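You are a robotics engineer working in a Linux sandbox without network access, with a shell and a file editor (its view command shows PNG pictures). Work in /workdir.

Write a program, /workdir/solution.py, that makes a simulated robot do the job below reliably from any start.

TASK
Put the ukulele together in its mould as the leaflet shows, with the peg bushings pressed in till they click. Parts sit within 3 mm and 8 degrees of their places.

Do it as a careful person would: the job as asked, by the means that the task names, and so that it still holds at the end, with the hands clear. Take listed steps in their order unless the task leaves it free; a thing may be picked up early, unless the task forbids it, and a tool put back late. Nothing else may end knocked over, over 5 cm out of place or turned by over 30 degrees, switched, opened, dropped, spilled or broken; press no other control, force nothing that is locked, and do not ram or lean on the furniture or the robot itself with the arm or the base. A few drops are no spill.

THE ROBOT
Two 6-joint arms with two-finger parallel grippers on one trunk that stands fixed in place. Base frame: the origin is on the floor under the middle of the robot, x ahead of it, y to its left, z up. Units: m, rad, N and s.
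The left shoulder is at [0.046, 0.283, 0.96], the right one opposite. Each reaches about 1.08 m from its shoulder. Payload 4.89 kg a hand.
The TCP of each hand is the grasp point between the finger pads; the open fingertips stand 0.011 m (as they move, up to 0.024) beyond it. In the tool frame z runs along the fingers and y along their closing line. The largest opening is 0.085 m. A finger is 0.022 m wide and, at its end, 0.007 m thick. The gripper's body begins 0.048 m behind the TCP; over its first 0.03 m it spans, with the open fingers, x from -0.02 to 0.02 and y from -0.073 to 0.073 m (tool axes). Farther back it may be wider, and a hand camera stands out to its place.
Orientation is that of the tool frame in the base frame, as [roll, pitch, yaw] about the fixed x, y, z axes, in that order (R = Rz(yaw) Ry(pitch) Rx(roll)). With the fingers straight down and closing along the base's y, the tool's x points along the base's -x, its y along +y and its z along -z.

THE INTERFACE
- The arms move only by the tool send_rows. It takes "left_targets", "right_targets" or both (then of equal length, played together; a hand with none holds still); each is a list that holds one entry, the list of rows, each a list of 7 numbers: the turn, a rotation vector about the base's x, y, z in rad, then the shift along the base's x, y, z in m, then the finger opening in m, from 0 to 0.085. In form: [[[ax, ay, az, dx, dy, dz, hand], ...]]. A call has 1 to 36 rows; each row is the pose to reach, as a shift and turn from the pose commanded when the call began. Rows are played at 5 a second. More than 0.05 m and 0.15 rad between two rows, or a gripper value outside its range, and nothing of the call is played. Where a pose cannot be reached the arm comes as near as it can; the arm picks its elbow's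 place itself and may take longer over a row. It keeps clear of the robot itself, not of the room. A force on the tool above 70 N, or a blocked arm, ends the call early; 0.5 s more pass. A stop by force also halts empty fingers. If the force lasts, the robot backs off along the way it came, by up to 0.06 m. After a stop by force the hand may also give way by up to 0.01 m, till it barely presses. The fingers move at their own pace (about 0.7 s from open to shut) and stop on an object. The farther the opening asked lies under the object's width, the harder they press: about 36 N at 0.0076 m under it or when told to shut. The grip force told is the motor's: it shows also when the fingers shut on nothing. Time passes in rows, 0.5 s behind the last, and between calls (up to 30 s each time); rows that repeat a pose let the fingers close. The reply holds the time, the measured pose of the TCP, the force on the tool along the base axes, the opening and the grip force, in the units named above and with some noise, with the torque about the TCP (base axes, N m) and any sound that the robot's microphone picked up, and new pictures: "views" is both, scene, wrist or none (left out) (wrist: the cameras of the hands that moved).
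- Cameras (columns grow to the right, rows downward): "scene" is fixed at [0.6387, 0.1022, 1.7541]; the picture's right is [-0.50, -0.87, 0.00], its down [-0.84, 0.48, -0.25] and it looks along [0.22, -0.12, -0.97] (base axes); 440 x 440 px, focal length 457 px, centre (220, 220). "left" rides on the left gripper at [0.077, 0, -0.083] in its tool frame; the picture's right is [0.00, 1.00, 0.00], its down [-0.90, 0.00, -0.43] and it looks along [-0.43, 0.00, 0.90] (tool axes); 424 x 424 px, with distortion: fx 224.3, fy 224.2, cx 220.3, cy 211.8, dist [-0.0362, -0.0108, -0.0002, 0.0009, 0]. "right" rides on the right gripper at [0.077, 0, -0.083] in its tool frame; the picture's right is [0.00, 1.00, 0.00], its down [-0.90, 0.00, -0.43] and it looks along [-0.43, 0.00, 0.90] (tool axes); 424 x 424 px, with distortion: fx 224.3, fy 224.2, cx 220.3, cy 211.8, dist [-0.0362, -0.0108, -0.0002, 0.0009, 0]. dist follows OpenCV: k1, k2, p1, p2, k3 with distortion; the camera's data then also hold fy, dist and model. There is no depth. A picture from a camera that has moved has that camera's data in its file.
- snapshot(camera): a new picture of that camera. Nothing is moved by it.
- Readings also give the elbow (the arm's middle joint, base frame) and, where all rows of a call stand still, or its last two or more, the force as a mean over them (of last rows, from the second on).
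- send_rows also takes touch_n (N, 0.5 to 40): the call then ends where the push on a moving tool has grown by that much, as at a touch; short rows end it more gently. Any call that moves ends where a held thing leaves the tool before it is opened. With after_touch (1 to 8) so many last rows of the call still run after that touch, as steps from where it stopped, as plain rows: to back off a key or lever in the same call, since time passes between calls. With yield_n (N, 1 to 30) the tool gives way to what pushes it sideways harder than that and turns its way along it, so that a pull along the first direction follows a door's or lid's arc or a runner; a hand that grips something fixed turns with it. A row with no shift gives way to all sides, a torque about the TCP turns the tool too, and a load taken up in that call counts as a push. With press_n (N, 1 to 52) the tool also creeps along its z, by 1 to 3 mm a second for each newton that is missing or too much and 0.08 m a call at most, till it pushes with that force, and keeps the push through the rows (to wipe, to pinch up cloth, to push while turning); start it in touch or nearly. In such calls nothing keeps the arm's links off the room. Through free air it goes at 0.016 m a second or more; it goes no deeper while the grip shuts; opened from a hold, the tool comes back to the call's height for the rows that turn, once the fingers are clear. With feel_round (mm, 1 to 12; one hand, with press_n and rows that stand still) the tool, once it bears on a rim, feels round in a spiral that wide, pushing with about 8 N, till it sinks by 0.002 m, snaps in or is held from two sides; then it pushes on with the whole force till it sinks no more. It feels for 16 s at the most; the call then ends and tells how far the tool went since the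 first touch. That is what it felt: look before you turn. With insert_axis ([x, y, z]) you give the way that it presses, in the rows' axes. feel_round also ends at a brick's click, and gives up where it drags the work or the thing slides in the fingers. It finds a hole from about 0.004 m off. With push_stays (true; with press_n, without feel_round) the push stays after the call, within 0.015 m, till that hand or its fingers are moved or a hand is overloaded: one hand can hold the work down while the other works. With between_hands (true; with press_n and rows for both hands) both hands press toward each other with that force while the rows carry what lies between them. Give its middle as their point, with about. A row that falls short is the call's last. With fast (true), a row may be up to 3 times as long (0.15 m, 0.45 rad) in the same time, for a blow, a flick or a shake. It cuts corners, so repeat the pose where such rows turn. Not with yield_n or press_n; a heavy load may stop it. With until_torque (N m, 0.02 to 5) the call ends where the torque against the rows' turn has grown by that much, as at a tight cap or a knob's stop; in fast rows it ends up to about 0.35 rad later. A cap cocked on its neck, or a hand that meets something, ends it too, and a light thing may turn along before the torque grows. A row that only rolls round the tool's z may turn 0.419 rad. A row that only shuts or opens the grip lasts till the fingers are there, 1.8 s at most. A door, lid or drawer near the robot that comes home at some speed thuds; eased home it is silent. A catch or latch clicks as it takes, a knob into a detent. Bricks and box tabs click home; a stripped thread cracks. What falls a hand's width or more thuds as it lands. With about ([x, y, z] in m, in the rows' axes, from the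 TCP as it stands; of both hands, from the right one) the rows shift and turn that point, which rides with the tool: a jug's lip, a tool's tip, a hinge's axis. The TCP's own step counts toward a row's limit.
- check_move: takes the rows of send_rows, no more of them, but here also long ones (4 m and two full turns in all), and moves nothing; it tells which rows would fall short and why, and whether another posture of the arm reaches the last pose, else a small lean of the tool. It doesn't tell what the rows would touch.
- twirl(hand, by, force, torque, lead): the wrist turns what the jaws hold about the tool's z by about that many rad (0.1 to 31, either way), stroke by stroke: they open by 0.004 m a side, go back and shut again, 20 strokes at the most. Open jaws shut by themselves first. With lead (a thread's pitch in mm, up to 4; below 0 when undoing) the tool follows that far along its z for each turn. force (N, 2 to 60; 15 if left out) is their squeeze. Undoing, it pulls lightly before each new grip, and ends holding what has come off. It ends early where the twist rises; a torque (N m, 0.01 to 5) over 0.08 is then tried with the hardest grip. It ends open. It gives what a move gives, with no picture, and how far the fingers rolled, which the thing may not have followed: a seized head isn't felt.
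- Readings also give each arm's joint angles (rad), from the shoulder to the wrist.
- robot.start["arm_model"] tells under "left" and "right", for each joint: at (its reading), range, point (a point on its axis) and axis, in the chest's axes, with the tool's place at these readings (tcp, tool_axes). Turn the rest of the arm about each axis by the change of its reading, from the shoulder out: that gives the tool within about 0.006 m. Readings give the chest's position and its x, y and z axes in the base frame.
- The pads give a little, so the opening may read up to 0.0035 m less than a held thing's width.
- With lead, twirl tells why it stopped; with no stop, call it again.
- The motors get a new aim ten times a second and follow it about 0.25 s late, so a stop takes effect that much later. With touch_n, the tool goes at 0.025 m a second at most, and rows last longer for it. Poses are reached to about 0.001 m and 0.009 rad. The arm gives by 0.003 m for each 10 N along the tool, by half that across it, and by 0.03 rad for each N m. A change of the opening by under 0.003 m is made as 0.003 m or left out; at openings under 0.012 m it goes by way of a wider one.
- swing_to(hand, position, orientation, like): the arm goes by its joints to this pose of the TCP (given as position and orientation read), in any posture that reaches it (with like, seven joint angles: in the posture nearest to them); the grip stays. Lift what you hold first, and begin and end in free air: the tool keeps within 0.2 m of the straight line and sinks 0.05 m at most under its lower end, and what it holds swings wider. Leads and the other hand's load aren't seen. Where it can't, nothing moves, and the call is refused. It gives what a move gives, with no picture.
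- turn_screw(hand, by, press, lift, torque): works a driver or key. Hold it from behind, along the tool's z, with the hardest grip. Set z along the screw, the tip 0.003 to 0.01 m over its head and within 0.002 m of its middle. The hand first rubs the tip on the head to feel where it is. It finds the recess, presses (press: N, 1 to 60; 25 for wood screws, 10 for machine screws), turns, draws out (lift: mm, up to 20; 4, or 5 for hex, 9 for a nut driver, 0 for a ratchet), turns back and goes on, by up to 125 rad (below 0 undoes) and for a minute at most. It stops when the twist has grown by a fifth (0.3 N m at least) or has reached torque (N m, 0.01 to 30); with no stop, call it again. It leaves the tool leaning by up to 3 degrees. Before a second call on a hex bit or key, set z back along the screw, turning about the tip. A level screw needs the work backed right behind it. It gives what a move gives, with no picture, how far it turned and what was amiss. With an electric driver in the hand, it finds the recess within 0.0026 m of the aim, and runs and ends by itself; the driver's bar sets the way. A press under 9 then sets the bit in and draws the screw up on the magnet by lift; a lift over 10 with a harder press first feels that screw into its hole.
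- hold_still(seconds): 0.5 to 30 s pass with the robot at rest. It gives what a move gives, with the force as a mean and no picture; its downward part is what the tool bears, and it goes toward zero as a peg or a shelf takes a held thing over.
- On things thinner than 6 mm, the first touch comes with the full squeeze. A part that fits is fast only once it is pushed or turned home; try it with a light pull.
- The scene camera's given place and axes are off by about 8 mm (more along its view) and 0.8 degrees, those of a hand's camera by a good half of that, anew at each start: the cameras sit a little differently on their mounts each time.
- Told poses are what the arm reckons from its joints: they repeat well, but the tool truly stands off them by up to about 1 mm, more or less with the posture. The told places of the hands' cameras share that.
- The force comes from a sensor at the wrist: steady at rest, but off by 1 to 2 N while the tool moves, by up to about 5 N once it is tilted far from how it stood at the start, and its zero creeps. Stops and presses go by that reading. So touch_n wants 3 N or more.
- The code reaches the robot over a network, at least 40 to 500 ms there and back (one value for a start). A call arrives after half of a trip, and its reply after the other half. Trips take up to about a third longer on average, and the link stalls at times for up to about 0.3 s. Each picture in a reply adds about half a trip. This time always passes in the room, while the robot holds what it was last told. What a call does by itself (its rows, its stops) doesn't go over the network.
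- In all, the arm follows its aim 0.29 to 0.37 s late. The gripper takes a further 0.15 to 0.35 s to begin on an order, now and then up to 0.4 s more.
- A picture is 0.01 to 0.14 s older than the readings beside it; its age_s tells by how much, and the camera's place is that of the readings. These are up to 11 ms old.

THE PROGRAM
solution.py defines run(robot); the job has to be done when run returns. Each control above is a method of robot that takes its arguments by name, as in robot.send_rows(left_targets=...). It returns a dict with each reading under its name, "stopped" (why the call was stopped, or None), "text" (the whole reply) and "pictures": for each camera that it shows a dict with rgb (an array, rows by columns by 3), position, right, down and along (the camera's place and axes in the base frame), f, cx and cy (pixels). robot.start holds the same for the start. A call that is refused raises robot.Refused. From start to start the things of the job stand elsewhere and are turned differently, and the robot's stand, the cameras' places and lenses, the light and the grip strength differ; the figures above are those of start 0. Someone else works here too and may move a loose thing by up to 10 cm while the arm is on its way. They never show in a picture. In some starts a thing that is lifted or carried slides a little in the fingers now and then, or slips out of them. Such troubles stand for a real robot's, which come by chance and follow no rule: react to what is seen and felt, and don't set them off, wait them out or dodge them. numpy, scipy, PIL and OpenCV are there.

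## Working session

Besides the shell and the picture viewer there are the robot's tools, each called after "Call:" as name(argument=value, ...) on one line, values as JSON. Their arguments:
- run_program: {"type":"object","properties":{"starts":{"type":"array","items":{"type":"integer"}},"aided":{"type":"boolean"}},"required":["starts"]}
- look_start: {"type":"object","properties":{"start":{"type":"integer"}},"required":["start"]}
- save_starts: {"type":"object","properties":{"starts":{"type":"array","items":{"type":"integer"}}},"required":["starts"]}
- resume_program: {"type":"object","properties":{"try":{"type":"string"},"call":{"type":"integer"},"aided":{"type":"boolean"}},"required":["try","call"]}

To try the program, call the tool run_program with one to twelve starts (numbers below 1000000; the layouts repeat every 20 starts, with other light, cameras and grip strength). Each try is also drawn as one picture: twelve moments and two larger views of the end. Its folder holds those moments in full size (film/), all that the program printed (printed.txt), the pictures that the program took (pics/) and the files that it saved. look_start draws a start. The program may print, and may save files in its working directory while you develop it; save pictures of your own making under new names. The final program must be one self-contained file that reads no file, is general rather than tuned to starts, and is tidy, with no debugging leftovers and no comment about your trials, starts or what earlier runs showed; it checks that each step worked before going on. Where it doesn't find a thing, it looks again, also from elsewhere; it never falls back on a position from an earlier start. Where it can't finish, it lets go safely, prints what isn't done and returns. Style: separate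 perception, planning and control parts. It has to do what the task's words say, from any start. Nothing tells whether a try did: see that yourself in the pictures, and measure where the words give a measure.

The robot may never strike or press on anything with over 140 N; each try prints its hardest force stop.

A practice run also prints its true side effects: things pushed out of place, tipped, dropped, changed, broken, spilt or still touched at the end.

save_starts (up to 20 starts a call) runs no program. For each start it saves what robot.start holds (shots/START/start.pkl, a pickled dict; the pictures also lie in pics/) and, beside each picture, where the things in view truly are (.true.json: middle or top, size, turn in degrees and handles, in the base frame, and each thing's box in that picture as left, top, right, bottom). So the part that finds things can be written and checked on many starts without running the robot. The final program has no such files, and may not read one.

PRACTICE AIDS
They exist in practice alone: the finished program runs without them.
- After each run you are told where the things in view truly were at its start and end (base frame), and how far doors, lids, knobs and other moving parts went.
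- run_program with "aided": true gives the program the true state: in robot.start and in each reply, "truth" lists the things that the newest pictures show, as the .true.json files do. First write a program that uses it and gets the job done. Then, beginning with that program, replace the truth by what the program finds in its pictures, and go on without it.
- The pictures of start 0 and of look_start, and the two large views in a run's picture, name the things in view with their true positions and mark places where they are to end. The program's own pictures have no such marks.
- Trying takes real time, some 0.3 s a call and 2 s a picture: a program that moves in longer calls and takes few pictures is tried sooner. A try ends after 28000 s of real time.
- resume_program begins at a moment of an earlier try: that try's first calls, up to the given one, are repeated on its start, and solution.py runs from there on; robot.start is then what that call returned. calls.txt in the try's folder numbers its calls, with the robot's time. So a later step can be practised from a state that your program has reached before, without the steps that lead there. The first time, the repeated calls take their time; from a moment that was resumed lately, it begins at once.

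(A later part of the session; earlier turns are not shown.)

```bash
cd /workdir/dev; cat src/e_kit.py; cat x3.py; cat build.sh
```

```text
@dataclass(eq=False)
class Pinch:
    """Where a part may be held (mm). Without a closing line it is round and any will do.

    'depth' is how far below the point the fingers reach, 'gap' how much wider they come.
    A part is put in only by a pinch that holds it 'steady'. In the fingers it is best
    seen at 'sight' degrees from its upright.
    """
    point: tuple
    closing: np.ndarray | None
    width: float
    depth: float = 0.0
    gap: float = 9.0
    cost: float = 0.0
    steady: bool = True
    sight: float = 0.0


@dataclass(eq=False)
class Kind:
    """The drawing of a part, with its underside at z = 0.

    'rests' are the heights (mm) above the bench at which it may stand, 'pocket' is how deep it
    stands in the tray, 'turns' the number of ways round that it fits (0: any) and 'grain' the
    mesh (mm) on which it is searched. 'slant' is how far (degrees) it may lie from level,
    and 'likeness' the share of its edges that has to show. It is laid out on its 'stand'.
    'falls' are the turns by which it may fall over; then it is held by its 'side_pinches'.
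    'in_hand', 'bare' and 'fallen' are its looks between the fingers, out of its pocket and on its side.
    """
    name: str
    shape: Shape
    pieces: list
    pinches: list = field(default_factory=list)
    rests: tuple = (0,)
    pocket: float = 0.0
    turns: int = 1
    grain: float = 3.0
    slant: float = 0.1
    likeness: float = 0.5
    stand: "Kind | None" = None
    falls: tuple = ()
    side_pinches: list = field(default_factory=list)
    is_round: bool = False
    is_shiny: bool = False
    in_hand: Shape | None = None
    bare: Shape | None = None
    fallen: Shape | None = None

    def __post_init__(self):
        self.corners = np.concatenate(self.pieces)
        self.middle = (self.corners.min(0) + self.corners.max(0)) / 2
        self.radius = np.linalg.norm(self.corners - self.middle, axis=1).max()
        self.lies = [turn(vector) for vector in (0 * Z, *self.falls)]
        self.is_long = self.radius > 0.05

    def look(self, pose):
        """The edges that the part shows in this pose, whatever it lies on."""
        if pose.tilt < 0.7:
            return (self.bare or self.shape).on_any_ground
        return (self.fallen or Shape(Silhouette(self.pieces, EITHER, self.grain))).on_any_ground


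def mirrored(points):
    return np.r_[points, np.asarray(points)[::-1] * (1, -1)]


# The mould, the body, the soundboard and the neck share their x and y: x runs from the neck
# joint toward the tail.
WAIST = np.array([(0.55, 0), (0.71, 15), (1.87, 31.88), (4.93, 42.54), (12.63, 53.31), (25.27, 61.23),
                  (42, 64.15), (59.9, 61.59), (77.88, 55.55), (94.01, 52.26), (110.41, 55.45),
                  (130.38, 66.26), (152.04, 77.89), (178, 82.15), (202.09, 77.72), (220.28, 65.27),
                  (232.86, 46.37), (239.81, 22.25), (240.28, 0)]) * (1, -1)
HEAD = np.array([(-289.14, 0), (-285.5, 10.18), (-281.48, 20), (-276.96, 25.92), (-266, 28.06),
                 (-240, 27.83), (-217.96, 26.29), (-209.62, 24.26), (-204.59, 20)]) * (1, -1)
PEG_PLACES = [(x, y) for x in (-260.8, -223.85) for y in (15, -15)]
NOTCHES = [(42.88, 61), (178.81, 79)]
BRACE_SECTION = (7, 11.7)
NECK_DOWELS = (-170.62, -14.66)
PIN_ROW = (21, 7, -7, -21)
BOARD, NEST, REST, RIM = 12, 37.1, 51.7, 64.3
NECK_TOP, HEAD_TOP, BRIDGE_TOP, PIN_DOT = 52.1, 49.25, 8.5, 30.3
SOUND_HOLE = 82.8


def draw_mould():
    side, lining, inner = curve(WAIST, 3.0), curve(WAIST, 2.0), curve(WAIST, 7.5)
    outlines = [box(x, y, 16.5, 7.05, NEST, DARKER) for x, y in PEG_PLACES]
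    outlines += [
        box(-242.33, 0, 77.2, 60.5, NEST, LIGHTER, pitch=5, margin=4),
        Outline([(23.5, -45), (23.5, 45)], RIM, LIGHTER, closed=False, pitch=4),
        Outline([(227.5, 35), (227.5, -35)], RIM, LIGHTER, closed=False, pitch=4),
        *both_sides([(12.7, 0), (12.7, -9.7), (0, -7)], RIM, LIGHTER, pitch=1.5, margin=1.5)]
    for stretch in (lining[4:21], lining[25:60], lining[64:]):
        outlines += both_sides(stretch, RIM, LIGHTER, pitch=99)
    for x, y in NOTCHES:
        for cheek in ([(x - 3.75, -y), (x - 3.75, 4 - y)], [(x + 3.75, 4 - y), (x + 3.75, -y)]):
            outlines += both_sides(cheek, RIM, LIGHTER, pitch=1, margin=0.5)
    pieces = [block(-158, 0, 274, 71, 0, BOARD),
              prism(mirrored([(-21, -35), (-13, -84), (128, -94), (257, -94)]), 0, BOARD),
              block(-242.33, 0, 77.2, 60.5, BOARD, NEST), block(-159, 0, 24, 32, BOARD, REST),
              prism(mirrored(side[side[:, 0] < 24]), BOARD, RIM),
              prism(mirrored(side[side[:, 0] > 227]), BOARD, RIM)]
    for y in (-1, 1):
        pieces += [prism(np.r_[side[k:k + 5], inner[k:k + 5]] * (1, y), BOARD, RIM) for k in range(16, 80, 4)]
        pieces += [turned((7, BOARD), (7, 74), x=x, y=y * out) for x, out in ((11.5, 58), (95, 56.5), (221, 72))]
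    return Kind("mould", Shape(*outlines), pieces)


def draw_base_board():
    """What shows of the mould beside the neck."""
    return Shape(*both_sides([(-195, -35.2), (-23, -35.2)], BOARD, PALER, facing="none", pitch=4),
                 *both_sides([(-20.5, -40), (-14, -80)], BOARD, PALER, facing="none"),
                 *both_sides([(-11, -84.2), (20, -84.2)], BOARD, PALER, facing="none", pitch=3))


def draw_hollow():
    """The open body as it shows from afar: dark red inside its pale lining."""
    inner = curve(WAIST, 7.5, 36)
    inner = mirrored(inner[(inner[:, 0] > 23.5) & (inner[:, 0] < 228)])
    return Kind("body", Shape(Outline(inner, RIM, REDDER + DARKER, pitch=9)), [prism(inner, 0, RIM)], grain=4)


def stand_pieces(span, length, height):
    """Two rails and the low bar that joins them."""
    return [block(x, 0, 10, length, 0, height) for x in (-span / 2, span / 2)] + [block(0, 0, span - 10, 18, 0, 4)]


def draw_soundboard():
    side = curve(WAIST)
    shape = Shape(ring(SOUND_HOLE, 0, 43.3, 2.5, DARKER, count=40),
                  *[ring(164.3, y, 4.8, 2.5, DARKER, count=10) for y in PIN_ROW],
                  *both_sides(side[3:], 2.5, LIGHTER, pitch=99, facing="none"),
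                  *both_sides([(13.4, 0), (13.4, -10.56), (0, -7.75)], 2.5, LIGHTER, pitch=2, margin=1.5, facing="none"))
    hole = np.array([SOUND_HOLE, 0])
    sectors = [np.r_[side[a:b + 1:3], side[[b]], hole + 21.5 * unit(side[[a, b]] - hole)]
               for a, b in ((0, 18), (18, 36), (36, 57), (57, 89))]
    pieces = [prism(sector * (1, y), 0, 2.5) for sector in sectors for y in (-1, 1)]
    pieces += [turned((3, 2.5), (3, 7), x=158.75, y=y) for y in (-30, 30)]

    def across_hole(places, cost, steady):
        spans = hole - mirrored(side[places])
        return [Pinch((*(hole - span / 2 - 10.5 * unit(span)), 1.25), np.r_[unit(span), 0], np.linalg.norm(span) - 21,
                      8, 12, cost, steady) for span in spans]

    pinches = across_hole(slice(8, 12), 0, True) + across_hole(slice(14, 48, 5), 5, False)
    riser = Kind("riser", Shape(), [piece - 4 * MM * X for piece in stand_pieces(147, 84, 12)])
    return Kind("soundboard", shape, pieces, pinches, rests=(12, 0), stand=riser)


def dowel(x, y, foot):
    """A round-topped locating pin."""
    sections = [(3 * np.cos(angle), foot + 3.2 + 1.5 * np.sin(angle)) for angle in (0, 0.4, 0.8, 1.2, 1.5)]
    return Silhouette([turned((3, foot), *sections, x=x, y=y)], -REDDER, 0.8)


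def draw_neck_top():
    """What the fretboard is lined up with."""
    return Shape(*[dowel(x, 0, NECK_TOP) for x in NECK_DOWELS],
                 *both_sides([(-190, -18.08), (-5, -22.4)], NECK_TOP, REDDER, facing="none", pitch=8))


def draw_nut_slot():
    """What the nut is lined up with: the fretboard's end."""
    return Shape(Outline([(-114.5, 17), (-114.5, -17)], 4.7, DARKER - REDDER, closed=False, pitch=1.5),
                 *both_sides([(-113, -18), (-45, -19.65)], 4.7, EITHER, facing="none", pitch=3))


def draw_neck():
    head = curve(HEAD, count=30)
    shape = Shape(*[ring(x, y, 8.3, HEAD_TOP, DARKER) for x, y in PEG_PLACES],
                  *[dowel(x, 0, NECK_TOP) for x in NECK_DOWELS],
                  *both_sides([(-190, -18.06), (0, -22.54), (0, -6), (12.07, -8.5), (12.07, 0)], NECK_TOP, REDDER,
                              facing="none", pitch=3),
                  *both_sides(head, HEAD_TOP, REDDER, facing="none", pitch=99))
    pieces = [prism(mirrored(head[::3]), 37, HEAD_TOP), block(-197.3, 0, 3.6, 35, NECK_TOP, NECK_TOP + 3),
              prism(mirrored([(-205, -18), (0, -22.54)]), 32, NECK_TOP),
              block(-20, 0, 40, 43, 0, NECK_TOP), block(6, 0, 12, 17, 0, NECK_TOP)]
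    pinches = [Pinch((x, 0, NECK_TOP - 6), Y, 45 + x * 0.047, 10, 14) for x in (-115, -100)]
    cradle = [block(-21.5, 0, 24, 66, 0, 37), *[block(-21.5, y, 24, 11, 0, 46) for y in (-27.5, 27.5)]]
    return Kind("neck", shape, pieces, pinches, slant=0.4, stand=Kind("cradle", Shape(), cradle))


def draw_fretboard():
    corners = mirrored([(-114.5, -17.96), (114.5, -23.51)])
    shape = Shape(Outline(corners, 4.7, REDDER, facing="none", pitch=4),
                  *[ring(x, 0, 4.6, 4.7, LIGHTER, count=10) for x in (-35.67, -6.63, 31.15, 81.22)],
                  *[ring(x, 0, 3.5, 4.7, DARKER, count=8) for x in (-95.3, 60.68)])
    pinches = [Pinch((x, 0, 3), Y, 41.5 + x * 0.048, 3.2, 12, abs(x) / 40, abs(x) < 30) for x in range(-80, 81, 20)]
    marks = np.linspace(*corners[:2], 9)
    slices = [prism(mirrored(marks[k:k + 2]), 0, 5) for k in range(8)]
    return Kind("fretboard", shape, slices, pinches, rests=(12, 0), grain=2, falls=(X * np.pi / 2, -X * np.pi / 2),
                stand=Kind("riser", Shape(), stand_pieces(140, 29, 12)))


def draw_bridge():
    body = block(0, 0, 24, 70, 0, BRIDGE_TOP)
    shape = Shape(Silhouette([body], REDDER, 2.5), box(-6, 0, 3.53, 50.7, BRIDGE_TOP, DARKER, pitch=3),
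                  *[ring(5.55, y, 5.1, BRIDGE_TOP, DARKER - REDDER, count=10) for y in PIN_ROW],
                  *[ring(0, y, 3.5, BRIDGE_TOP, DARKER - REDDER, count=8) for y in (-30, 30)])
    pinches = [Pinch((0, 0, 5.5), X, 24, 4.2), Pinch((0, 0, 5.5), Y, 70, 4.2)]
    return Kind("bridge", shape, [body], pinches, rests=(0, 14), grain=1.5, falls=(Y * np.pi / 2, -Y * np.pi / 2, Y * np.pi),
                side_pinches=[Pinch((x, 0, 4.25), Y, 70, steady=False) for x in (-8, 0, 8)])


def draw_bar(name, width, length, height, pinch):
    body = block(0, 0, width, length, 0, height)
    return Kind(name, Shape(Silhouette([body], PALER, width / 2.5)), [body], [pinch], rests=(11, 0), pocket=3, turns=2,
                grain=1.2, falls=(Y * np.pi / 2,), in_hand=Shape(Silhouette([body], EITHER, width / 8)),
                side_pinches=[Pinch((0, 0, height - 3), Y, length, steady=False)])


def draw_brace(name, length):
    width, height = BRACE_SECTION
    body = block(0, 0, width, length, 0, height)
    sides = np.array([X, -X, Z, -Z])
    faces = [Silhouette([body[(body - body.mean(0)) @ side > 0]], PALER, 2.5) for side in sides]

    def nearest_face(eye):
        return faces[np.argmax(sides @ eye)](eye)

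    places = [y for y in np.arange(-60, 61, 10) if abs(y) < length / 2 - 12]
    pinches = [Pinch((0, y, z), closing, across, depth, cost=abs(y) / 20, steady=abs(y) < 25)
               for y in places for z, closing, across, depth in ((8, X, width, 5), (height / 2, Z, height, 2.6))]
    shape = Shape(nearest_face, Silhouette([body], WARMER, 5))
    slices = [block(0, y, width, length / 8, 0, height) for y in (np.arange(8) - 3.5) * length / 8]
    return Kind(name, shape, slices, pinches, rests=(8, 4, 0), turns=2, grain=2, slant=0.4, falls=(Y * np.pi / 2,),
                in_hand=Shape(Silhouette([body], EITHER, 0.9)), fallen=shape)


def draw_peg():
    pieces = [block(0, 0, 16, 6.4, 0, 14.8), turned((13.1, 15.2), (13.1, 26.2)), turned((5, 26.2), (5, 49.7))]
    gleam = [block(0, 0, 14.3, 5.5, 0, 13.8), turned((11.4, 14.4), (11.4, 25.7)), turned((2.8, 25.7), (2.8, 50))]
    shape = Shape(Silhouette(pieces[1:], EITHER), ring(0, 0, 13.1, 26.2, WARMER), ring(0, 0, 3, 49.7, LIGHTER, count=8))
    in_hand = Shape(arc_toward_eye(ring(0, 0, 13, 26.2, EITHER, count=32), -0.75),
                    Silhouette([turned((4.9, 26.2), (4.9, 48.2), (3.6, 48.8))], EITHER, 0.9))
    flats = [Pinch((0, 0, 20), heading(angle), 12.7, 7) for angle in np.arange(15, 180, 30) * DEG]
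    return Kind("tuning peg", shape, pieces, flats, rests=(5,), pocket=9, turns=2, grain=1.2,
                falls=(X * np.pi / 2, Y * np.pi / 2), is_round=True, is_shiny=True, in_hand=in_hand,
                bare=Shape(Silhouette(pieces, EITHER), *shape.outlines[1:]), fallen=Shape(Silhouette(gleam, EITHER)),
                side_pinches=[Pinch((0, 0, 42), X, 5), Pinch((0, 0, 42), Y, 5)])


def draw_bushing():
    pieces = [turned((7.8, 0), (7.8, 6.8)), turned((12.4, 6.8), (12.4, 9.7))]
    shape = Shape(Silhouette(pieces, PALER), ring(0, 0, 5.6, 9.7, DARKER, count=12))
    return Kind("peg bushing", shape, pieces, [Pinch((0, 0, 8.2), None, 12.4, 3.5, 7)], rests=(14, 0), turns=0, grain=1.2,
                falls=(X * 71 * DEG, unit(X + Y) * np.pi), is_round=True, is_shiny=True,
                side_pinches=[Pinch((0, 0, 8.2), X, 12.4, steady=False), Pinch((0, 0, 2.5), X, 7.8, steady=False)])


def draw_pin():
    egg = [(7.8 * np.sqrt(1 - t * t), 25.5 + 5.5 * t) for t in (-0.85, -0.7, -0.4, 0, 0.4, 0.7, 0.88)]
    pieces = [turned((2.4, 0), (4, 1.3), (4.5, 21)), turned(*egg)]
    shape = Shape(Silhouette(pieces, DARKER), ring(0, 0, 2.8, PIN_DOT, LIGHTER, count=8))
    return Kind("bridge pin", shape, pieces, [Pinch((0, 0, 25.5), None, 7.8, 5, sight=28)], rests=(4,), pocket=10, turns=0,
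                grain=1.0, falls=(X * 86 * DEG,), is_round=True, in_hand=Shape(Silhouette(pieces, EITHER, 0.7)),
                side_pinches=[Pinch((0, 0, 25.5), X, 7.8, sight=28)])


def draw_tray():
    posts = [(x, 18) for x in (38, 74, 110, 146)]
    shape = Shape(box(0, 0, 341, 68, 14, np.array([0, -1.0, 1.0]), pitch=8, facing="none"),
                  *[ring(x, y, 4.5, 20, WARMER, count=8) for x, y in posts])
    return Kind("tray", shape, [block(0, 0, 341, 68, 0, 14), *[turned((5, 14), (5, 21), x=x, y=y) for x, y in posts]], grain=2)


def draw_rack():
    shape = Shape(*[box(x, 0, 10, 56, 8, REDDER, pitch=3) for x in (-40, 40)],
                  *both_sides([(-33, -9), (33, -9)], 4, WARMER, pitch=4))
    return Kind("rack", shape, stand_pieces(80, 56, 8), turns=2, grain=2, likeness=0.3)


MOULD, HOLLOW, TRAY, RACK = draw_mould(), draw_hollow(), draw_tray(), draw_rack()
SOUNDBOARD, NECK, FRETBOARD, BRIDGE = draw_soundboard(), draw_neck(), draw_fretboard(), draw_bridge()
SHORT_BRACE, LONG_BRACE = BRACES = draw_brace("short brace", 122), draw_brace("long brace", 158)
PEG, BUSHING, PIN = draw_peg(), draw_bushing(), draw_pin()
NUT, SADDLE = BARS = (draw_bar("nut", 4.8, 35.5, 9.5, Pinch((0, 0, 7.3), X, 4.8, 3, sight=50)),
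                      draw_bar("saddle", 3, 49.6, 11.3, Pinch((0, 0, 8.8), X, 3, 3.6)))


@dataclass(eq=False)
class Step:
    """One part's way into its host. All heights are in millimetres.

    The part meets its host at 'entry' above its seat, where its 'keys' have to be within
    'play' of their places. It may be let go as 'early' above its seat; with a 'drop' it is let
    go at least that high, and falls home. Once seated, it hides up to 'sunk'.
    With a 'lead', it goes down in that pose beside its seat's, and 'nudge' is the force (N) that helps it
    over a rim. It is sighted from its 'views': a step back, and steps along the host's x and y.
    """
    kind: Kind
    host: Kind
    place: tuple
    entry: float
    keys: list
    play: float = 0.25
    early: float = 0.0
    drop: float = 0.0
    sunk: float = 0.0
    lead: Pose | None = None
    views: tuple = ((22, 0, 0),)
    nudge: float = 8.0
    landmarks: Shape | None = None

    @property
    def seat(self):
        return Pose(np.array(self.place) * MM)


def leaflet():
    """The steps in the order of the leaflet."""
    steps = [Step(kind, MOULD, (x, 0, RIM - 11.7), 11.7, [(0, -y), (0, y)], play=0.4, early=1, sunk=11)
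             for kind, (x, y) in zip(BRACES, NOTCHES)]
    steps += [Step(SOUNDBOARD, MOULD, (0, 0, RIM), 9.7, [(10, 0), (220, 0)], play=0.45, early=3.5)]
    steps += [Step(PEG, MOULD, (x, y, NEST - 10.1), 10.1, [(-7, 0), (7, 0)], early=4.5, sunk=10.1)
              for x, y in PEG_PLACES]
    heel_clear = Pose(np.array([-0.5, 0, NECK_TOP]) * MM, turn(Y * DEG)) @ Pose(-Z * NECK_TOP * MM)
    steps += [Step(NECK, MOULD, (-0.3, 0, RIM + 2.5 - NECK_TOP), NECK_TOP, [(6, 0)], play=0.4, early=1,
                   lead=heel_clear, nudge=0, landmarks=draw_base_board())]
    steps += [Step(BUSHING, NECK, (x, y, HEAD_TOP - 6.8), 19.6, [(0, 0)], play=0.3, early=9, drop=9, sunk=6.8)
              for x, y in PEG_PLACES]
    steps += [Step(FRETBOARD, NECK, (-75.33, 0, NECK_TOP), 4.7, [(-95, 0), (61, 0)], play=0.3,
                   views=((130, 0, -36), (22, 0, -36)), landmarks=draw_neck_top()),
              Step(BRIDGE, SOUNDBOARD, (158.75, 0, 2.5), 4.5, [(0, -30), (0, 30)]),
              Step(NUT, FRETBOARD, (-117.7, 0, 0), 5, [(0, -15), (0, 15)], early=1.5, sunk=3,
                   views=((42, 0, 0),), landmarks=draw_nut_slot()),
              Step(SADDLE, BRIDGE, (-6, 0, BRIDGE_TOP - 5), 5, [(0, -24), (0, 24)], early=0.5, sunk=5,
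                   views=((30, 0, 0),))]
    steps += [Step(PIN, BRIDGE, (5.55, y, BRIDGE_TOP - 22.3), 22.3, [(0, 0)], early=16, drop=8, sunk=22.3,
                   views=((15, 26, 0),))
              for y in PIN_ROW]
    return steps
STATE = None; FIRST = 0; LAST = 20; DROPS = 0.0; LIMIT = 3000
PATIENCE = 10; ROUNDS = 22
import resource
_carry = Job.carry; DROPPED = set(); DICE = []
def carry(self, target):
    if not DICE: DICE.append(np.random.default_rng(int(self.bench.mould.p[0] * 1e8) % 100000))
    k = STEP[0]
    if k in DROPPED: return _carry(self, target)
    DROPPED.add(k)
    if DICE[0].uniform() >= DROPS * {0: .8, 1: .8, 2: 1.5, 7: 1, 12: 2, 13: 1.5, 14: 2, 15: 2}.get(k, .8): return _carry(self, target)
    arm = self.hold.arm; share = DICE[0].uniform(.05, 1); move = arm.move
    def cut(poses, rest=1):
        del arm.move
        arm.move(poses[:max(3, int(len(poses) * share))]); at = arm.pose
        arm.holds = False; arm.fingers(arm.opening + 0.008); arm.go(arm.model.in_reach(arm.aim.shifted(Z * 0.03))); arm.fingers(0); arm.held_at = at
        say('  FORCED', share); raise Trouble('the part slipped out of the fingers')
    arm.move = cut
    _carry(self, target)
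Job.carry = carry
_print = print
def print(*a):
    say('PRINT', *a)
def run(robot):
    failed = []
    try:
        robot, job = begin(robot, STATE)
        for k, step in list(enumerate(leaflet()))[FIRST:LAST]:
            checkpoint(robot, job, k); say('STEP', k, step.kind.name, 'call', robot.n, 't', robot.t, 'cpu %.0f MB %d' % (time.process_time(), resource.getrusage(0).ru_maxrss // 1024)); STEP[0] = k
            try:
                job.do(step)
            except Exception as e:
                print('TROUBLE', k, e); failed.append(k)
                if not isinstance(e, Trouble): say('CRASH', traceback.format_exc())
                if job.hold or k in (2, 7, 12, 13) or len(failed) > 1: break
            finally:
                flush('fit%02d' % k)
            if robot.t > LIMIT: break
        job.park(job.arms[job.working])
    except Exception:
        say('CRASH', traceback.format_exc()); _print(traceback.format_exc()[-500:])
    _print('failed', failed)
    robot.save()
#!/bin/bash
# build.sh [experiment.py] : concatenates src into solution.py; an experiment file replaces run()
cd /workdir/dev; if [ -n "$1" ]; then cat src/*.py rec.py "$@"; else cat src/*.py; fi > ../solution.py; python -m py_compile ../solution.py && rm -rf ../__pycache__; wc -l ../solution.py
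```

```bash
cd /workdir/dev; cat src/s_arm.py; cat src/a_base.py; cat src/h_bench.py
```

```text
# ======================================================================================
# Control
# ======================================================================================

class Trouble(Exception):
    """A step did not go as planned."""


class Arm:
    """One arm with its gripper and camera. If it 'holds' a part, 'held_at' is the pose at which it last had it."""

    def __init__(self, robot, side):
        self.robot, self.side = robot, side
        self.offset = np.zeros(3)
        self.model = Kinematics(robot.start, side)
        self.read(robot.start)
        self.mount = self.told_mount = self.pose.inv @ told_pose(robot.start["pictures"][side])
        self.aim, self.asked = self.pose, min(self.opening, WIDEST)
        self.holds, self.held_at, self.free_moves = False, self.pose, 0
        self.dice = np.random.default_rng(0)

    def correct(self, offset):
        """Adds the offset to all readings, so that both arms agree on where things are."""
        self.offset = self.offset + offset
        self.pose, self.aim = self.pose.shifted(offset), self.aim.shifted(offset)

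    def read(self, reply):
        R = Rotation.from_euler("xyz", reply[f"{self.side}_orientation"]).as_matrix()
        self.pose = Pose(reply[f"{self.side}_position"] + self.offset, R)
        self.opening = reply[f"{self.side}_gripper_width"]
        self.force = np.array(reply[f"{self.side}_force"])
        self.reply = reply

    def play(self, poses, **options):
        """Sends the poses as rows. Returns why the arm stopped early, or None."""
        for first in range(0, len(poses), 36):
            part = poses[first:first + 36]
            rows = [[*map(float, turn_vector(pose.R @ self.aim.R.T)), *map(float, pose.p - self.aim.p),
                     float(self.asked)] for pose in part]
            try:
                self.read(self.robot.send_rows(**{f"{self.side}_targets": [rows]}, **options))
            except self.robot.Refused as refusal:
                raise Trouble(f"a move was refused: {refusal}") from refusal
            stopped = self.reply["stopped"]
            if not stopped and "out of reach" in self.reply["text"] and self.pose.apart(part[-1])[0] > 3 * MM:
                stopped = "the arm fell short"
            if stopped and "row's line" in stopped:
                way = unit(part[-1].p - self.aim.p)
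                self.aim = self.aim.shifted(way * (way @ (self.pose.p - self.aim.p)))
            else:
                self.aim = self.pose if stopped or "press_n" in options else part[-1]
            if stopped or "press_n" in options:
                self.free_moves = 0
            is_parted = "left the tool" in (stopped or "")
            if is_parted or self.opening > 1.2 * MM:
                self.held_at = self.pose
            if self.holds and (is_parted or self.opening < 1.2 * MM):
                self.holds = False
                raise Trouble("the part slipped out of the fingers")
            if is_parted:
                nearest = np.argmin([np.dot(self.pose.apart(pose), (1, 0.3)) for pose in part])
                return self.play(poses[first + nearest:], **options)
            if stopped:
                return stopped
        return None

    def move(self, poses, rest=1):
        """Moves through free air. Where the arm comes to rest shows what it truly aims at."""
        stopped = self.play(poses + poses[-1:] * rest)
        if stopped:
            raise Trouble(stopped)
        distance, angle = self.aim.apart(self.pose)
        self.free_moves = 1 if distance > 1.3 * MM or angle > 0.7 * DEG else min(self.free_moves + 1, 8)
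        self.aim = self.aim.toward(self.pose, 1 / self.free_moves)

    def go(self, target, pace=0.03):
        self.move(straight(self.aim, target, pace))

    def sidle(self, target):
        """Goes to a pose near by: up, across and down."""
        level = max(self.aim.p[2], target.p[2])
        first, last = self.aim.at_height(level), target.at_height(level)
        rise = straight(self.aim, first, 0.008) + [first] if level > self.aim.p[2] + MM else []
        sink = [last] + straight(last, target, 0.012) if level > target.p[2] + 3 * MM else [target]
        self.move(rise + straight(first, last, 0.02) + sink)

    def bulk(self, load=()):
        """Points on the hand, as wide as it is and as it will be, and on what it holds."""
        openings = {round(self.opening / MM), round(max(self.asked, self.opening * bool(len(load))) / MM)}
        return np.concatenate([*(part for opening in openings for part in hand_cloud(opening)),
                               np.reshape(load, (-1, 3))])

    def fly(self, target, relief):
        """Takes the empty hand to the target, well over everything."""
        self.move(high_route(self.model, relief, self.aim, target, self.bulk()))

    def settle(self, target, keys, play, along=None):
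        """Brings the keys, points in the tool frame, within play of their places, seen from above.

        The motors stop anywhere within half a millimetre of their aim, so the arm steps aside
        and back till it stops well. With 'along', only the miss in that direction counts.
        """
        counted = np.diag([1.0, 1, 0]) if along is None else np.outer(along, along)
        for attempt in range(8):
            misses = (self.pose(keys) - target(keys)) @ counted
            allowed = play * (1 + attempt / 8)
            if np.linalg.norm(misses, axis=1).max() < allowed:
                return
            if np.linalg.norm(misses - misses.mean(0), axis=1).max() > 0.55 * allowed:
                spin = -np.sign(self.model.posture(target)[5]) * self.dice.uniform(0.015, 0.03)
                self.move([Pose(target.p, turn(Z * spin) @ target.R), target], rest=0)
            else:
                aim = Pose(target(keys).mean(0) - self.pose.R @ keys.mean(0), self.aim.R)
                aside = heading(self.dice.uniform(0, 2 * np.pi)) if along is None else along * self.dice.choice((-1, 1))
                self.move([aim.shifted(aside * self.dice.uniform(1.5, 2.5) * MM), aim], rest=0)

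    def feel(self, step, force=3.0, pace=0.004):
        """Moves by step till the tool meets something. Returns whether it did."""
        stopped = self.play(straight(self.aim, self.aim.shifted(step), pace), touch_n=force)
        if stopped and "as much as was asked" not in stopped:
            raise Trouble(stopped)
        return bool(stopped)

    def push(self, force, rows, end=None):
        """Presses straight down for so many rows, and meanwhile turns to the end pose. Returns what was heard."""
        end = (end or self.aim).at_height(self.aim.p[2])
        self.play([self.aim.toward(end, (k + 1) / rows) for k in range(rows)], press_n=force, insert_axis=[0, 0, -1])
        self.aim = end.at_height(self.pose.p[2])
        return self.reply.get("heard") or ""

    def ease_off(self):
        """Takes back a push, which leaves the arm aiming deeper than it stands."""
        self.push(1, 9)

    def feel_round(self, width_mm, force=8.0):
        """Searches for a hole from where the tool bears on its rim."""
        self.play([self.aim] * 2, press_n=force, feel_round=width_mm, insert_axis=[0, 0, -1])

    def fingers(self, opening):
        self.asked, self.holds = float(np.clip(opening, 0, WIDEST)), self.holds and not opening
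        self.play([self.aim] * 2)

    def loosen(self):
        """Opens the fingers just enough to let go."""
        self.fingers(max(self.opening + RELEASE_GAP, 0.012))

    def look(self):
        shot = self.robot.snapshot(camera=self.side)["pictures"][self.side]
        self.pose = told_pose(shot).shifted(self.offset) @ self.told_mount.inv
        picture = Picture(shot, None, self.pose, self.opening)
        picture.aim(self.mount)
        return picture
"""Assembles the soprano ukulele in its mould, in the order of the leaflet.

The file has five parts: geometry, the kit's drawings, perception, planning and control.
Lengths are in metres and angles in radians, except in the drawings, which are in millimetres.
"""
from copy import copy
from dataclasses import dataclass, field
from functools import cached_property, lru_cache
from itertools import product, takewhile

import cv2
import numpy as np
from scipy.interpolate import CubicSpline
from scipy.sparse import coo_matrix
from scipy.sparse.csgraph import dijkstra
from scipy.spatial import ConvexHull, cKDTree
from scipy.spatial.transform import Rotation

# ======================================================================================
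# Geometry
# ======================================================================================

MM = 1e-3
DEG = np.pi / 180
X, Y, Z = np.eye(3)


def unit(v):
    v = np.asarray(v, float)
    return v / np.maximum(np.linalg.norm(v, axis=-1, keepdims=True), 1e-12)


def cross(a, b):
    return np.array([a[1] * b[2] - a[2] * b[1], a[2] * b[0] - a[0] * b[2], a[0] * b[1] - a[1] * b[0]])


def turn(vector):
    """The rotation matrix of a rotation vector."""
    return Rotation.from_rotvec(np.asarray(vector, float)).as_matrix()


def turn_vector(matrix):
    return Rotation.from_matrix(matrix).as_rotvec()


def turn_between(a, b):
    """The least rotation that takes one direction to another."""
    axis = cross(a, b)
    return turn(unit(axis) * np.arctan2(np.linalg.norm(axis), a @ b))


def wrap(angle, period=2 * np.pi):
    return (angle + period / 2) % period - period / 2


def heading(angle):
    return np.array([np.cos(angle), np.sin(angle), 0.0])


def bearing(vector):
    return float(np.arctan2(vector[1], vector[0]))


class Pose:
    """A rigid placement: position p and rotation matrix R."""

    def __init__(self, p=(0, 0, 0), R=None):
        self.p = np.array(p, float)
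        self.R = np.eye(3) if R is None else np.array(R, float)

    @staticmethod
    def level(p, yaw):
        return Pose(p, turn(Z * yaw))

    def __matmul__(self, other):
        return Pose(self.p + self.R @ other.p, self.R @ other.R)

    def __call__(self, points):
        return np.asarray(points) @ self.R.T + self.p

    @property
    def inv(self):
        return Pose(-self.p @ self.R, self.R.T)

    @property
    def yaw(self):
        return bearing(self.R[:, 0])

    @property
    def tilt(self):
        return float(np.arccos(np.clip(self.R[2, 2], -1, 1)))

    def shifted(self, step):
        return Pose(self.p + step, self.R)

    def at_height(self, z):
        return Pose(np.r_[self.p[:2], z], self.R)

    def toward(self, other, share):
        """The pose that lies this share of the way to the other."""
        return Pose(self.p + (other.p - self.p) * share, turn(turn_vector(other.R @ self.R.T) * share) @ self.R)

    def apart(self, other):
        """The distance and the angle to the other pose."""
        return np.linalg.norm(other.p - self.p), np.linalg.norm(turn_vector(other.R @ self.R.T))

    def nudged(self, twist):
        """This pose shifted along and turned about its own axes."""
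        return self @ Pose(twist[:3], turn(twist[3:]))




MOUNT_PRIOR = np.array([4, 4, 8, 7, 7, 7]) * MM
FEW_EDGES = 12


def fit_fingers(picture):
    """How a hand's camera sits, from the look of its fingers alone, as a twist of the mount."""
    views = [(picture, finger_edges(picture.opening), lambda twist: CAMERA_MOUNT.nudged(twist).inv)]
    sideways = (-7, -3.5, 0, 3.5, 7)
    starts = [np.r_[x, y, z, 0, 0, 0] * MM for x in sideways for y in sideways for z in (-14, -7, 0, 7, 14)]
    fits = [fit_edges(views, MOUNT_PRIOR * (1, 1, 1, 0, 0, 0), (4, 2), start) for start in starts]
    fits = [fit_edges(views, MOUNT_PRIOR, (3, 2, 1.5), fit.values) for fit in sorted(fits, key=lambda f: -f.match)[:8]]
    return max(fits, key=lambda fit: fit.match).values


def calibrate(pictures, mould):
    """Finds how a hand's camera sits, and where the mould stands, from several views of it."""
    fingers = [picture.twin(uncovered=True) for picture in pictures[:3]]
    twist = fit_fingers(fingers[0])
    for picture in pictures:
        picture.aim(CAMERA_MOUNT.nudged(twist))
    middle = mould(MOULD.middle)
    stances = [standing(MOULD, mould.p[2] + step) for step in np.arange(-30, 31, 7.5) * MM]
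    yaws = mould.yaw + np.arange(-4, 4.1, 0.5) * DEG
    mould = Search(pictures, MOULD, middle - 0.045, middle + 0.045).best(stances, yaws=yaws)[0][1]
    views = [(picture, finger_edges(picture.opening), lambda v: CAMERA_MOUNT.nudged(v[:6]).inv) for picture in fingers]
    views += [(picture, MOULD.shape,
               lambda v, tool=picture.tool: (tool @ CAMERA_MOUNT.nudged(v[:6])).inv @ mould.nudged(v[6:]))
              for picture in pictures]
    fit = fit_edges(views, np.r_[MOUNT_PRIOR, sureness(5, 5, 0.03, 1)], (6, 4, 3, 2, 1.5, 1.5), np.r_[twist, np.zeros(6)])
    found = mould.nudged(fit.values[6:])
    return CAMERA_MOUNT.nudged(fit.values[:6]), Pose.level(found.p, found.yaw), fit


@dataclass(eq=False)
class Thing:
    """Something on the bench. A part is 'astray' if it doesn't stand as the kit is laid out."""
    kind: Kind
    pose: Pose
    seated: bool = False
    astray: bool = False

    @property
    def shape(self):
        return self.kind.look(self.pose) if self.astray else self.kind.shape.above(self.kind.pocket)

    @property
    def middle(self):
        return self.pose(self.kind.middle)

    @property
    def pieces(self):
        return [self.pose(piece) for piece in self.kind.pieces]


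class Relief:
    """How high things stand on the bench, as a map."""

    def __init__(self, floor, pieces):
        corners = np.concatenate(pieces)[:, :2]
        self.corner, self.size = corners.min(0) - 0.09, np.int32((np.ptp(corners, axis=0) + 0.18) / MM)
        self.heights = np.full(self.size[::-1], floor, np.float32)
        for piece in sorted(pieces, key=lambda piece: piece[:, 2].max()):
            outline = cv2.convexHull(np.int32((piece[:, :2] - self.corner) / MM * 16))
            cv2.fillConvexPoly(self.heights, outline, float(max(piece[:, 2].max(), floor)), shift=4)
        self.widened = {0: self.heights}

    def height(self, points, margin_mm=0):
        """The height of the highest thing within the margin of each point, or the lowest for a margin below 0."""
        if margin_mm not in self.widened:
            form = cv2.MORPH_ELLIPSE if margin_mm <= 10 else cv2.MORPH_RECT
            widen = cv2.dilate if margin_mm > 0 else cv2.erode
            self.widened[margin_mm] = widen(self.heights, cv2.getStructuringElement(form, (2 * abs(margin_mm) + 1,) * 2))
        cells = np.clip(np.rint((points[..., :2] - self.corner) / MM).astype(int), 0, self.size - 1)
        return self.widened[margin_mm][cells[..., 1], cells[..., 0]]

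    def clearance(self, points, margin_mm=0):
        return float(np.min(points[..., 2] - self.height(points, margin_mm)))


def cover(picture, things, level):
    """Hides what the things cover of all that lies under this level."""
    picture.hide(Pose(), [np.maximum(piece, (-9, -9, level)) for thing in things for piece in thing.pieces
                          if piece[:, 2].max() > level + 1.5 * MM], margin=1)


def best_views(pictures, point, count=3):
    return sorted(pictures, key=lambda picture: -picture.view_of(point))[:count]


def lying_frame(kind, pose):
    """Axes at a brace's middle, with y along it toward the robot's left and z up, and its half sizes."""
    along = pose.R[:, 1] * np.sign(pose.R[:, 1] @ (-0.4, 1, 0))
    up = max(pose.R.T[::2], key=lambda axis: abs(axis[2]))
    up = up * np.sign(up[2])
    frame = Pose(pose(kind.middle), np.c_[cross(along, up), along, up])
    return frame, frame.inv(pose(kind.corners)).max(0)


def rested(kind, pose, ground):
    """The pose in which a brace at this place comes to rest on the ground."""
    frame, half = lying_frame(kind, pose)
    marks = np.linspace(-half[1], half[1], 81)
    heights = ground.height(frame(np.outer(marks, Y)), 1)
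    slopes = np.tan(np.arange(-20, 20.1, 0.1) * DEG)
    levels = (heights - np.outer(slopes, marks)).max(1)
    best = np.argmin(levels + 1e-3 * np.abs(slopes))
    R = turn(Z * (bearing(frame.R[:, 1]) - np.pi / 2)) @ turn(X * np.arctan(slopes[best]))
    return Pose(np.r_[frame.p[:2], levels[best] + half[2]], R) @ frame.inv @ pose


def evenness(picture, kind, pose):
    """Near 1 if a brace's top has one colour from end to end, and that colour ends with it."""
    frame, half = lying_frame(kind, pose)
    marks = np.r_[np.linspace(-1, 1, 30) * (half[1] - 2.5 * MM), np.array([-1, 1]) * (half[1] + 4 * MM)]
    pixels = picture.project(frame(np.outer(marks, Y) + half * Z))
    colours, shown = picture.sample(picture.log, pixels), picture.shows(pixels)
    if shown[:30].sum() < 10:
        return 0.3
    change = colours - np.median(colours[:30][shown[:30]], axis=0)
    alike = (np.ptp(change, axis=1) < 0.12) & (np.abs(change.mean(1)) < 0.25)
    return alike[:30][shown[:30]].mean() ** 3 * 0.6 ** np.sum(alike[30:] | ~shown[30:])


def shade(pictures, kind, pose, sunk):
    """How light a part shows inside its outline and above a height (mm), as a log; NaN if that can't be told."""
    points = np.concatenate([piece.mean(0) + 0.55 * (piece - piece.mean(0)) for piece in kind.pieces])
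    points = pose(np.maximum(points, (-1, -1, (sunk + 2) * MM * bool(sunk))))
    found = []
    for picture in pictures:
        pixels = picture.project(points)
        found += list(picture.sample(picture.log, pixels)[picture.shows(pixels)].mean(1))
    return np.median(found) if len(found) > 3 and not kind.is_shiny else np.nan


def spot(pictures, kind, bench, low, high, count, earlier=()):
    """The poses of up to count parts that stand as they are laid out, between two corners, best first."""
    prior, stances, ground = sureness(3, 0.3, kind.slant, 5), bench.stances(kind), bench.relief()
    starts = Search(pictures, kind, low, high, earlier).best(stances, count + 4)
    if kind in BRACES:
        middle = starts[0][1](kind.middle)
        near = Search(pictures, kind, middle - 0.015, middle + 0.015)
        starts += [near.best([stance])[0] for stance in stances]
    found = []
    for score, pose in starts:
        if score > 0.35:
            views = best_views(pictures, pose(kind.middle))
            for spans in [(5, 3), (3, 2, 1.5)][kind not in BRACES:]:
                pose = rested(kind, pose, ground) if kind in BRACES else pose
                pose, fit = refit(kind.shape.above(kind.pocket), pose, pivot_of(kind, pose), views, prior, spans)
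            if fit.match > kind.likeness and fit.seen > 15:
                even = max(evenness(view, kind, pose) for view in views) if kind in BRACES else 1
                found.append((score * fit.match * even, pose))
    chosen = []
    for _, pose in sorted(found, key=lambda entry: -entry[0]):
        if all(np.linalg.norm(pose(kind.middle) - other(kind.middle)) > 0.007 for other in chosen):
            chosen.append(pose)
    return chosen[:count]


class Bench:
    """What is known to stand on the bench.

    'homes' are the poses of the big parts on their stands and 'shades' how light each kind showed at first.
    The 'album' shows the bench without the part in work; 'tries' tell where that part lay and how the tool went for it.
    Beyond the kit, to both sides, other things may stand: the 'CLUTTER'.
    """
    SEARCH_ORDER = [SOUNDBOARD, NECK, TRAY, FRETBOARD, RACK, LONG_BRACE, SHORT_BRACE, BRIDGE, SADDLE, NUT,
                    BUSHING, PEG, PIN]
    CLUTTER = [block(-550, -215, 300, 400, 0, 45), block(410, -100, 300, 600, 0, 45)]

    def __init__(self, mould):
        self.mould, self.floor = mould, mould.p[2]
        self.things = [Thing(MOULD, mould, seated=True)]
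        self.homes, self.shades, self.album, self.tries = {}, {}, [], []
        corners = self.places((-400, 300), (-320, 160))
        self.area = corners.min(0), corners.max(0)

    def of_kind(self, kind, seated):
        return [thing for thing in self.things if thing.kind is kind and thing.seated == seated]

    def missing(self, kind):
        return (4 if kind in (PEG, BUSHING, PIN) else 1) - sum(thing.kind is kind for thing in self.things)

    def pieces(self, without=None):
        return [piece for thing in self.things if thing is not without for piece in thing.pieces]

    def relief(self, without=None):
        return Relief(self.floor, self.pieces(without))

    def places(self, along, across):
        """Points on the bench at all pairs of these distances (mm) from the mould's origin."""
        return self.mould(np.array(list(product(along, across, (0,)))) * MM)

    def stances(self, kind):
        found = [standing(kind, self.floor + rest * MM) for rest in kind.rests]
        if kind in BRACES:
            found += [standing(kind, self.floor + rest * MM, turn(Y * np.pi / 2)) for rest in (0, 8)]
        return found

    def take_stock(self, pictures):
        """Looks in the pictures for all that is missing."""
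        self.album += [picture.twin() for picture in pictures]
        hidden = []
        for kind in filter(self.missing, self.SEARCH_ORDER):
            for thing in self.things:
                if thing not in hidden and (thing.kind.pinches or thing.seated):
                    hidden.append(thing)
                    for picture in pictures:
                        picture.hide(thing.pose, thing.kind.pieces, margin=0)
            for pose in spot(pictures, kind, self, *self.area, self.missing(kind)):
                self.add(Thing(kind, pose))
                self.shades[kind] = shade(best_views(pictures, pose(kind.middle)), kind, pose, kind.pocket)

    def add(self, thing):
        """Notes a part, and the stand under it. A peg hides its button, but its pocket holds that along the tray."""
        kind = thing.kind
        for tray in self.of_kind(TRAY, False):
            if kind is PEG and not thing.astray and thing.pose.p[2] > self.floor + 2 * MM:
                thing.pose = Pose.level(thing.pose.p, tray.pose.yaw)
        if kind.stand and kind not in self.homes and not thing.astray:
            self.homes[kind] = thing.pose
            self.things.append(Thing(kind.stand, Pose.level(thing.middle, self.mould.yaw).at_height(self.floor)))
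        self.things.append(thing)

    def blot(self, thing, newer=()):
        """Takes a part's place out of the album, and adds newer pictures of it."""
        for picture in self.album:
            picture.hide(thing.pose, thing.kind.pieces)
        self.album += newer

    def discolouring(self, pictures, kind, pose, sunk=0.0):
        """How much lighter or darker than at first a part would be if it were in this pose."""
        return np.nan_to_num(abs(shade(pictures, kind, pose, sunk) - self.shades.get(kind, np.nan)))

    def note_try(self, thing, tool):
        self.tries.append((copy(thing), tool))

    def tried(self, thing):
        """The poses in which the tool has gone for a part that still lies as it did then."""
        return [tool for then, tool in self.tries
                if np.linalg.norm(then.middle - thing.middle) < 6 * MM and abs(then.pose.tilt - thing.pose.tilt) < 0.4]

    def is_cluttered(self, point):
        place = self.mould.inv(point)[:2]
        return any(np.all((piece.min(0)[:2] < place) & (place < piece.max(0)[:2])) for piece in self.CLUTTER)


def relocate(thing, pictures, bench):
    """The pose of a loose thing that should still lie where it was; None if it doesn't."""
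    kind = thing.kind
    for picture in pictures:
        cover(picture, [other for other in bench.things if other is not thing], thing.pose(kind.corners)[:, 2].max())
    yaw = 0 if kind.is_round and abs(thing.pose.R[2, 2]) > 0.9 else 2
    pose, fit = refit(thing.shape, thing.pose, pivot_of(kind, thing.pose), pictures,
                      sureness(2, 0.45, kind.slant, yaw), (6, 4, 2.5, 1.5, 1.5)[2 * thing.astray:])
    return pose if fit.match > 0.5 - 0.1 * thing.astray and fit.seen > 10 else None


def agreement(picture, shape, pose, span=1.0):
    """The share of a part's edges that show within a span (pixels); its ends count as much as its sides."""
    placed = picture.camera.inv @ pose
    edges = shape(placed.inv.p)
    edges = edges.only(picture.shows(picture.pixels(placed(edges.point))))
    if len(edges.point) < 3:
        return 0.0
    edges, shares = balanced(edges)
    offset, weight = picture.find_edges(*picture.normals(edges, placed), edges.tint, max(span, 1.5))
    return float(shares @ ((np.abs(offset) < span) & (weight > 0.2)) / shares.sum())


def measure_held(picture, kind, expected, point, up):
    """The pose of a part that should be in the fingers, though it may have slid; None if it doesn't show.

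    'up' is the direction in which the part was lifted off its ground; its place is surest that way.
    If the fingers hide it, it is taken to be where they pinched it.
    """
    across = picture.tool.R[:, 1]
    pivot = Pose(expected(point), np.c_[cross(across, up), across, up])
    shape, local = kind.in_hand or kind.shape.on_any_ground, pivot.inv @ expected
    roll, pitch = (2, 2) if kind is PIN else (0.5, 0.25 if kind in BRACES else 0.8)
    prior = np.array([1.5 * MM, 0.5 * MM, 0.4 * MM, roll * DEG, pitch * DEG, 0.5 * DEG])
    pose, fit = refit(shape, expected, pivot, [picture], prior, (4, 3, 2, 1.5, 1.5))
    if fit.seen < FEW_EDGES:
        return expected
    best = agreement(picture, shape, pose)
    if best < 0.8:
        pitches = range(-30, 31, 3) if kind in (PIN, *BRACES) else (0, -3, 3)
        slides = [np.array([x * MM, 0, z * MM, 0, pitch * DEG, 0])
                  for x, z, pitch in product(range(-8, 9, 2), (0, -2, -4, -6), pitches)]
        slides.sort(key=lambda slide: np.linalg.norm(slide * (10, 0, 10, 0, 0.3, 0))
                    - agreement(picture, shape, pivot.nudged(slide) @ local, 2.5))
        needed = max(best + 0.15, 0.85) if best > 0.45 else 0.6
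        loose = prior + (0, 0, 0.8 * MM, 0, 1.2 * DEG, 0)
        for slide in slides[:6]:
            moved = pivot.nudged(slide)
            other, fit = refit(shape, moved @ local, moved, [picture], loose, (3, 2, 1.5, 1.5))
            if fit.seen >= FEW_EDGES and (score := agreement(picture, shape, other)) > needed:
                pose, best, needed = other, score, score + 0.02
    return pose if best > 0.45 else None


def measure_host(pictures, shape, pose, point):
    """Where a seated part is, as these pictures have it, most surely near the point."""
    prior, pivot = sureness(1.2, 0.6, 0.15, 0.3), Pose(point, pose.R)
    found, fit = refit(shape, pose, pivot, pictures, prior, (4, 3, 2, 1.5, 1.5))
    for angle in np.arange(6) * np.pi / 3:
        if fit.match < 0.8:
            other = refit(shape, pose, pivot, pictures, prior, (3, 2, 1.5, 1.5), np.r_[heading(angle) * 2 * MM, 0, 0, 0])
            if other[1].match > fit.match + 0.1:
                found, fit = other
    return found if fit.match > 0.4 and fit.seen > 10 else pose


def shows_dot(picture, seat):
    """Whether the pale dot on a pin's head shows within two millimetres of where it belongs."""
    steps = np.arange(-2, 2.1, 0.5) * MM
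    shifts = np.array(list(product(steps, steps, (0,))))
    marks = np.array([0 * Z] + [3 * heading(angle) for angle in np.arange(8) * np.pi / 4]) + PIN_DOT * Z
    light = picture.sample(picture.log, picture.project(seat(marks * MM) + shifts[:, None])).mean(2)
    return np.max(light[:, 0] - light[:, 1:].max(1)) > 0.35


def measure_seated(picture, step, seat):
    """The pose of a part that should be in its seat; None if it doesn't show there."""
    kind = step.kind
    if kind is PIN:
        return seat if shows_dot(picture, seat) else None
    yaw = 0 if kind.is_round else 2
    shape = kind.shape.above(step.sunk).on_any_ground
    pose = refit(shape, seat, pivot_of(kind, seat), [picture], sureness(1.5, 0.5, 0.3, yaw), (4, 3, 2, 1.5, 1.5))[0]
    return pose if agreement(picture, shape, pose) > (0.8 if kind is NUT else 0.68) else None
```

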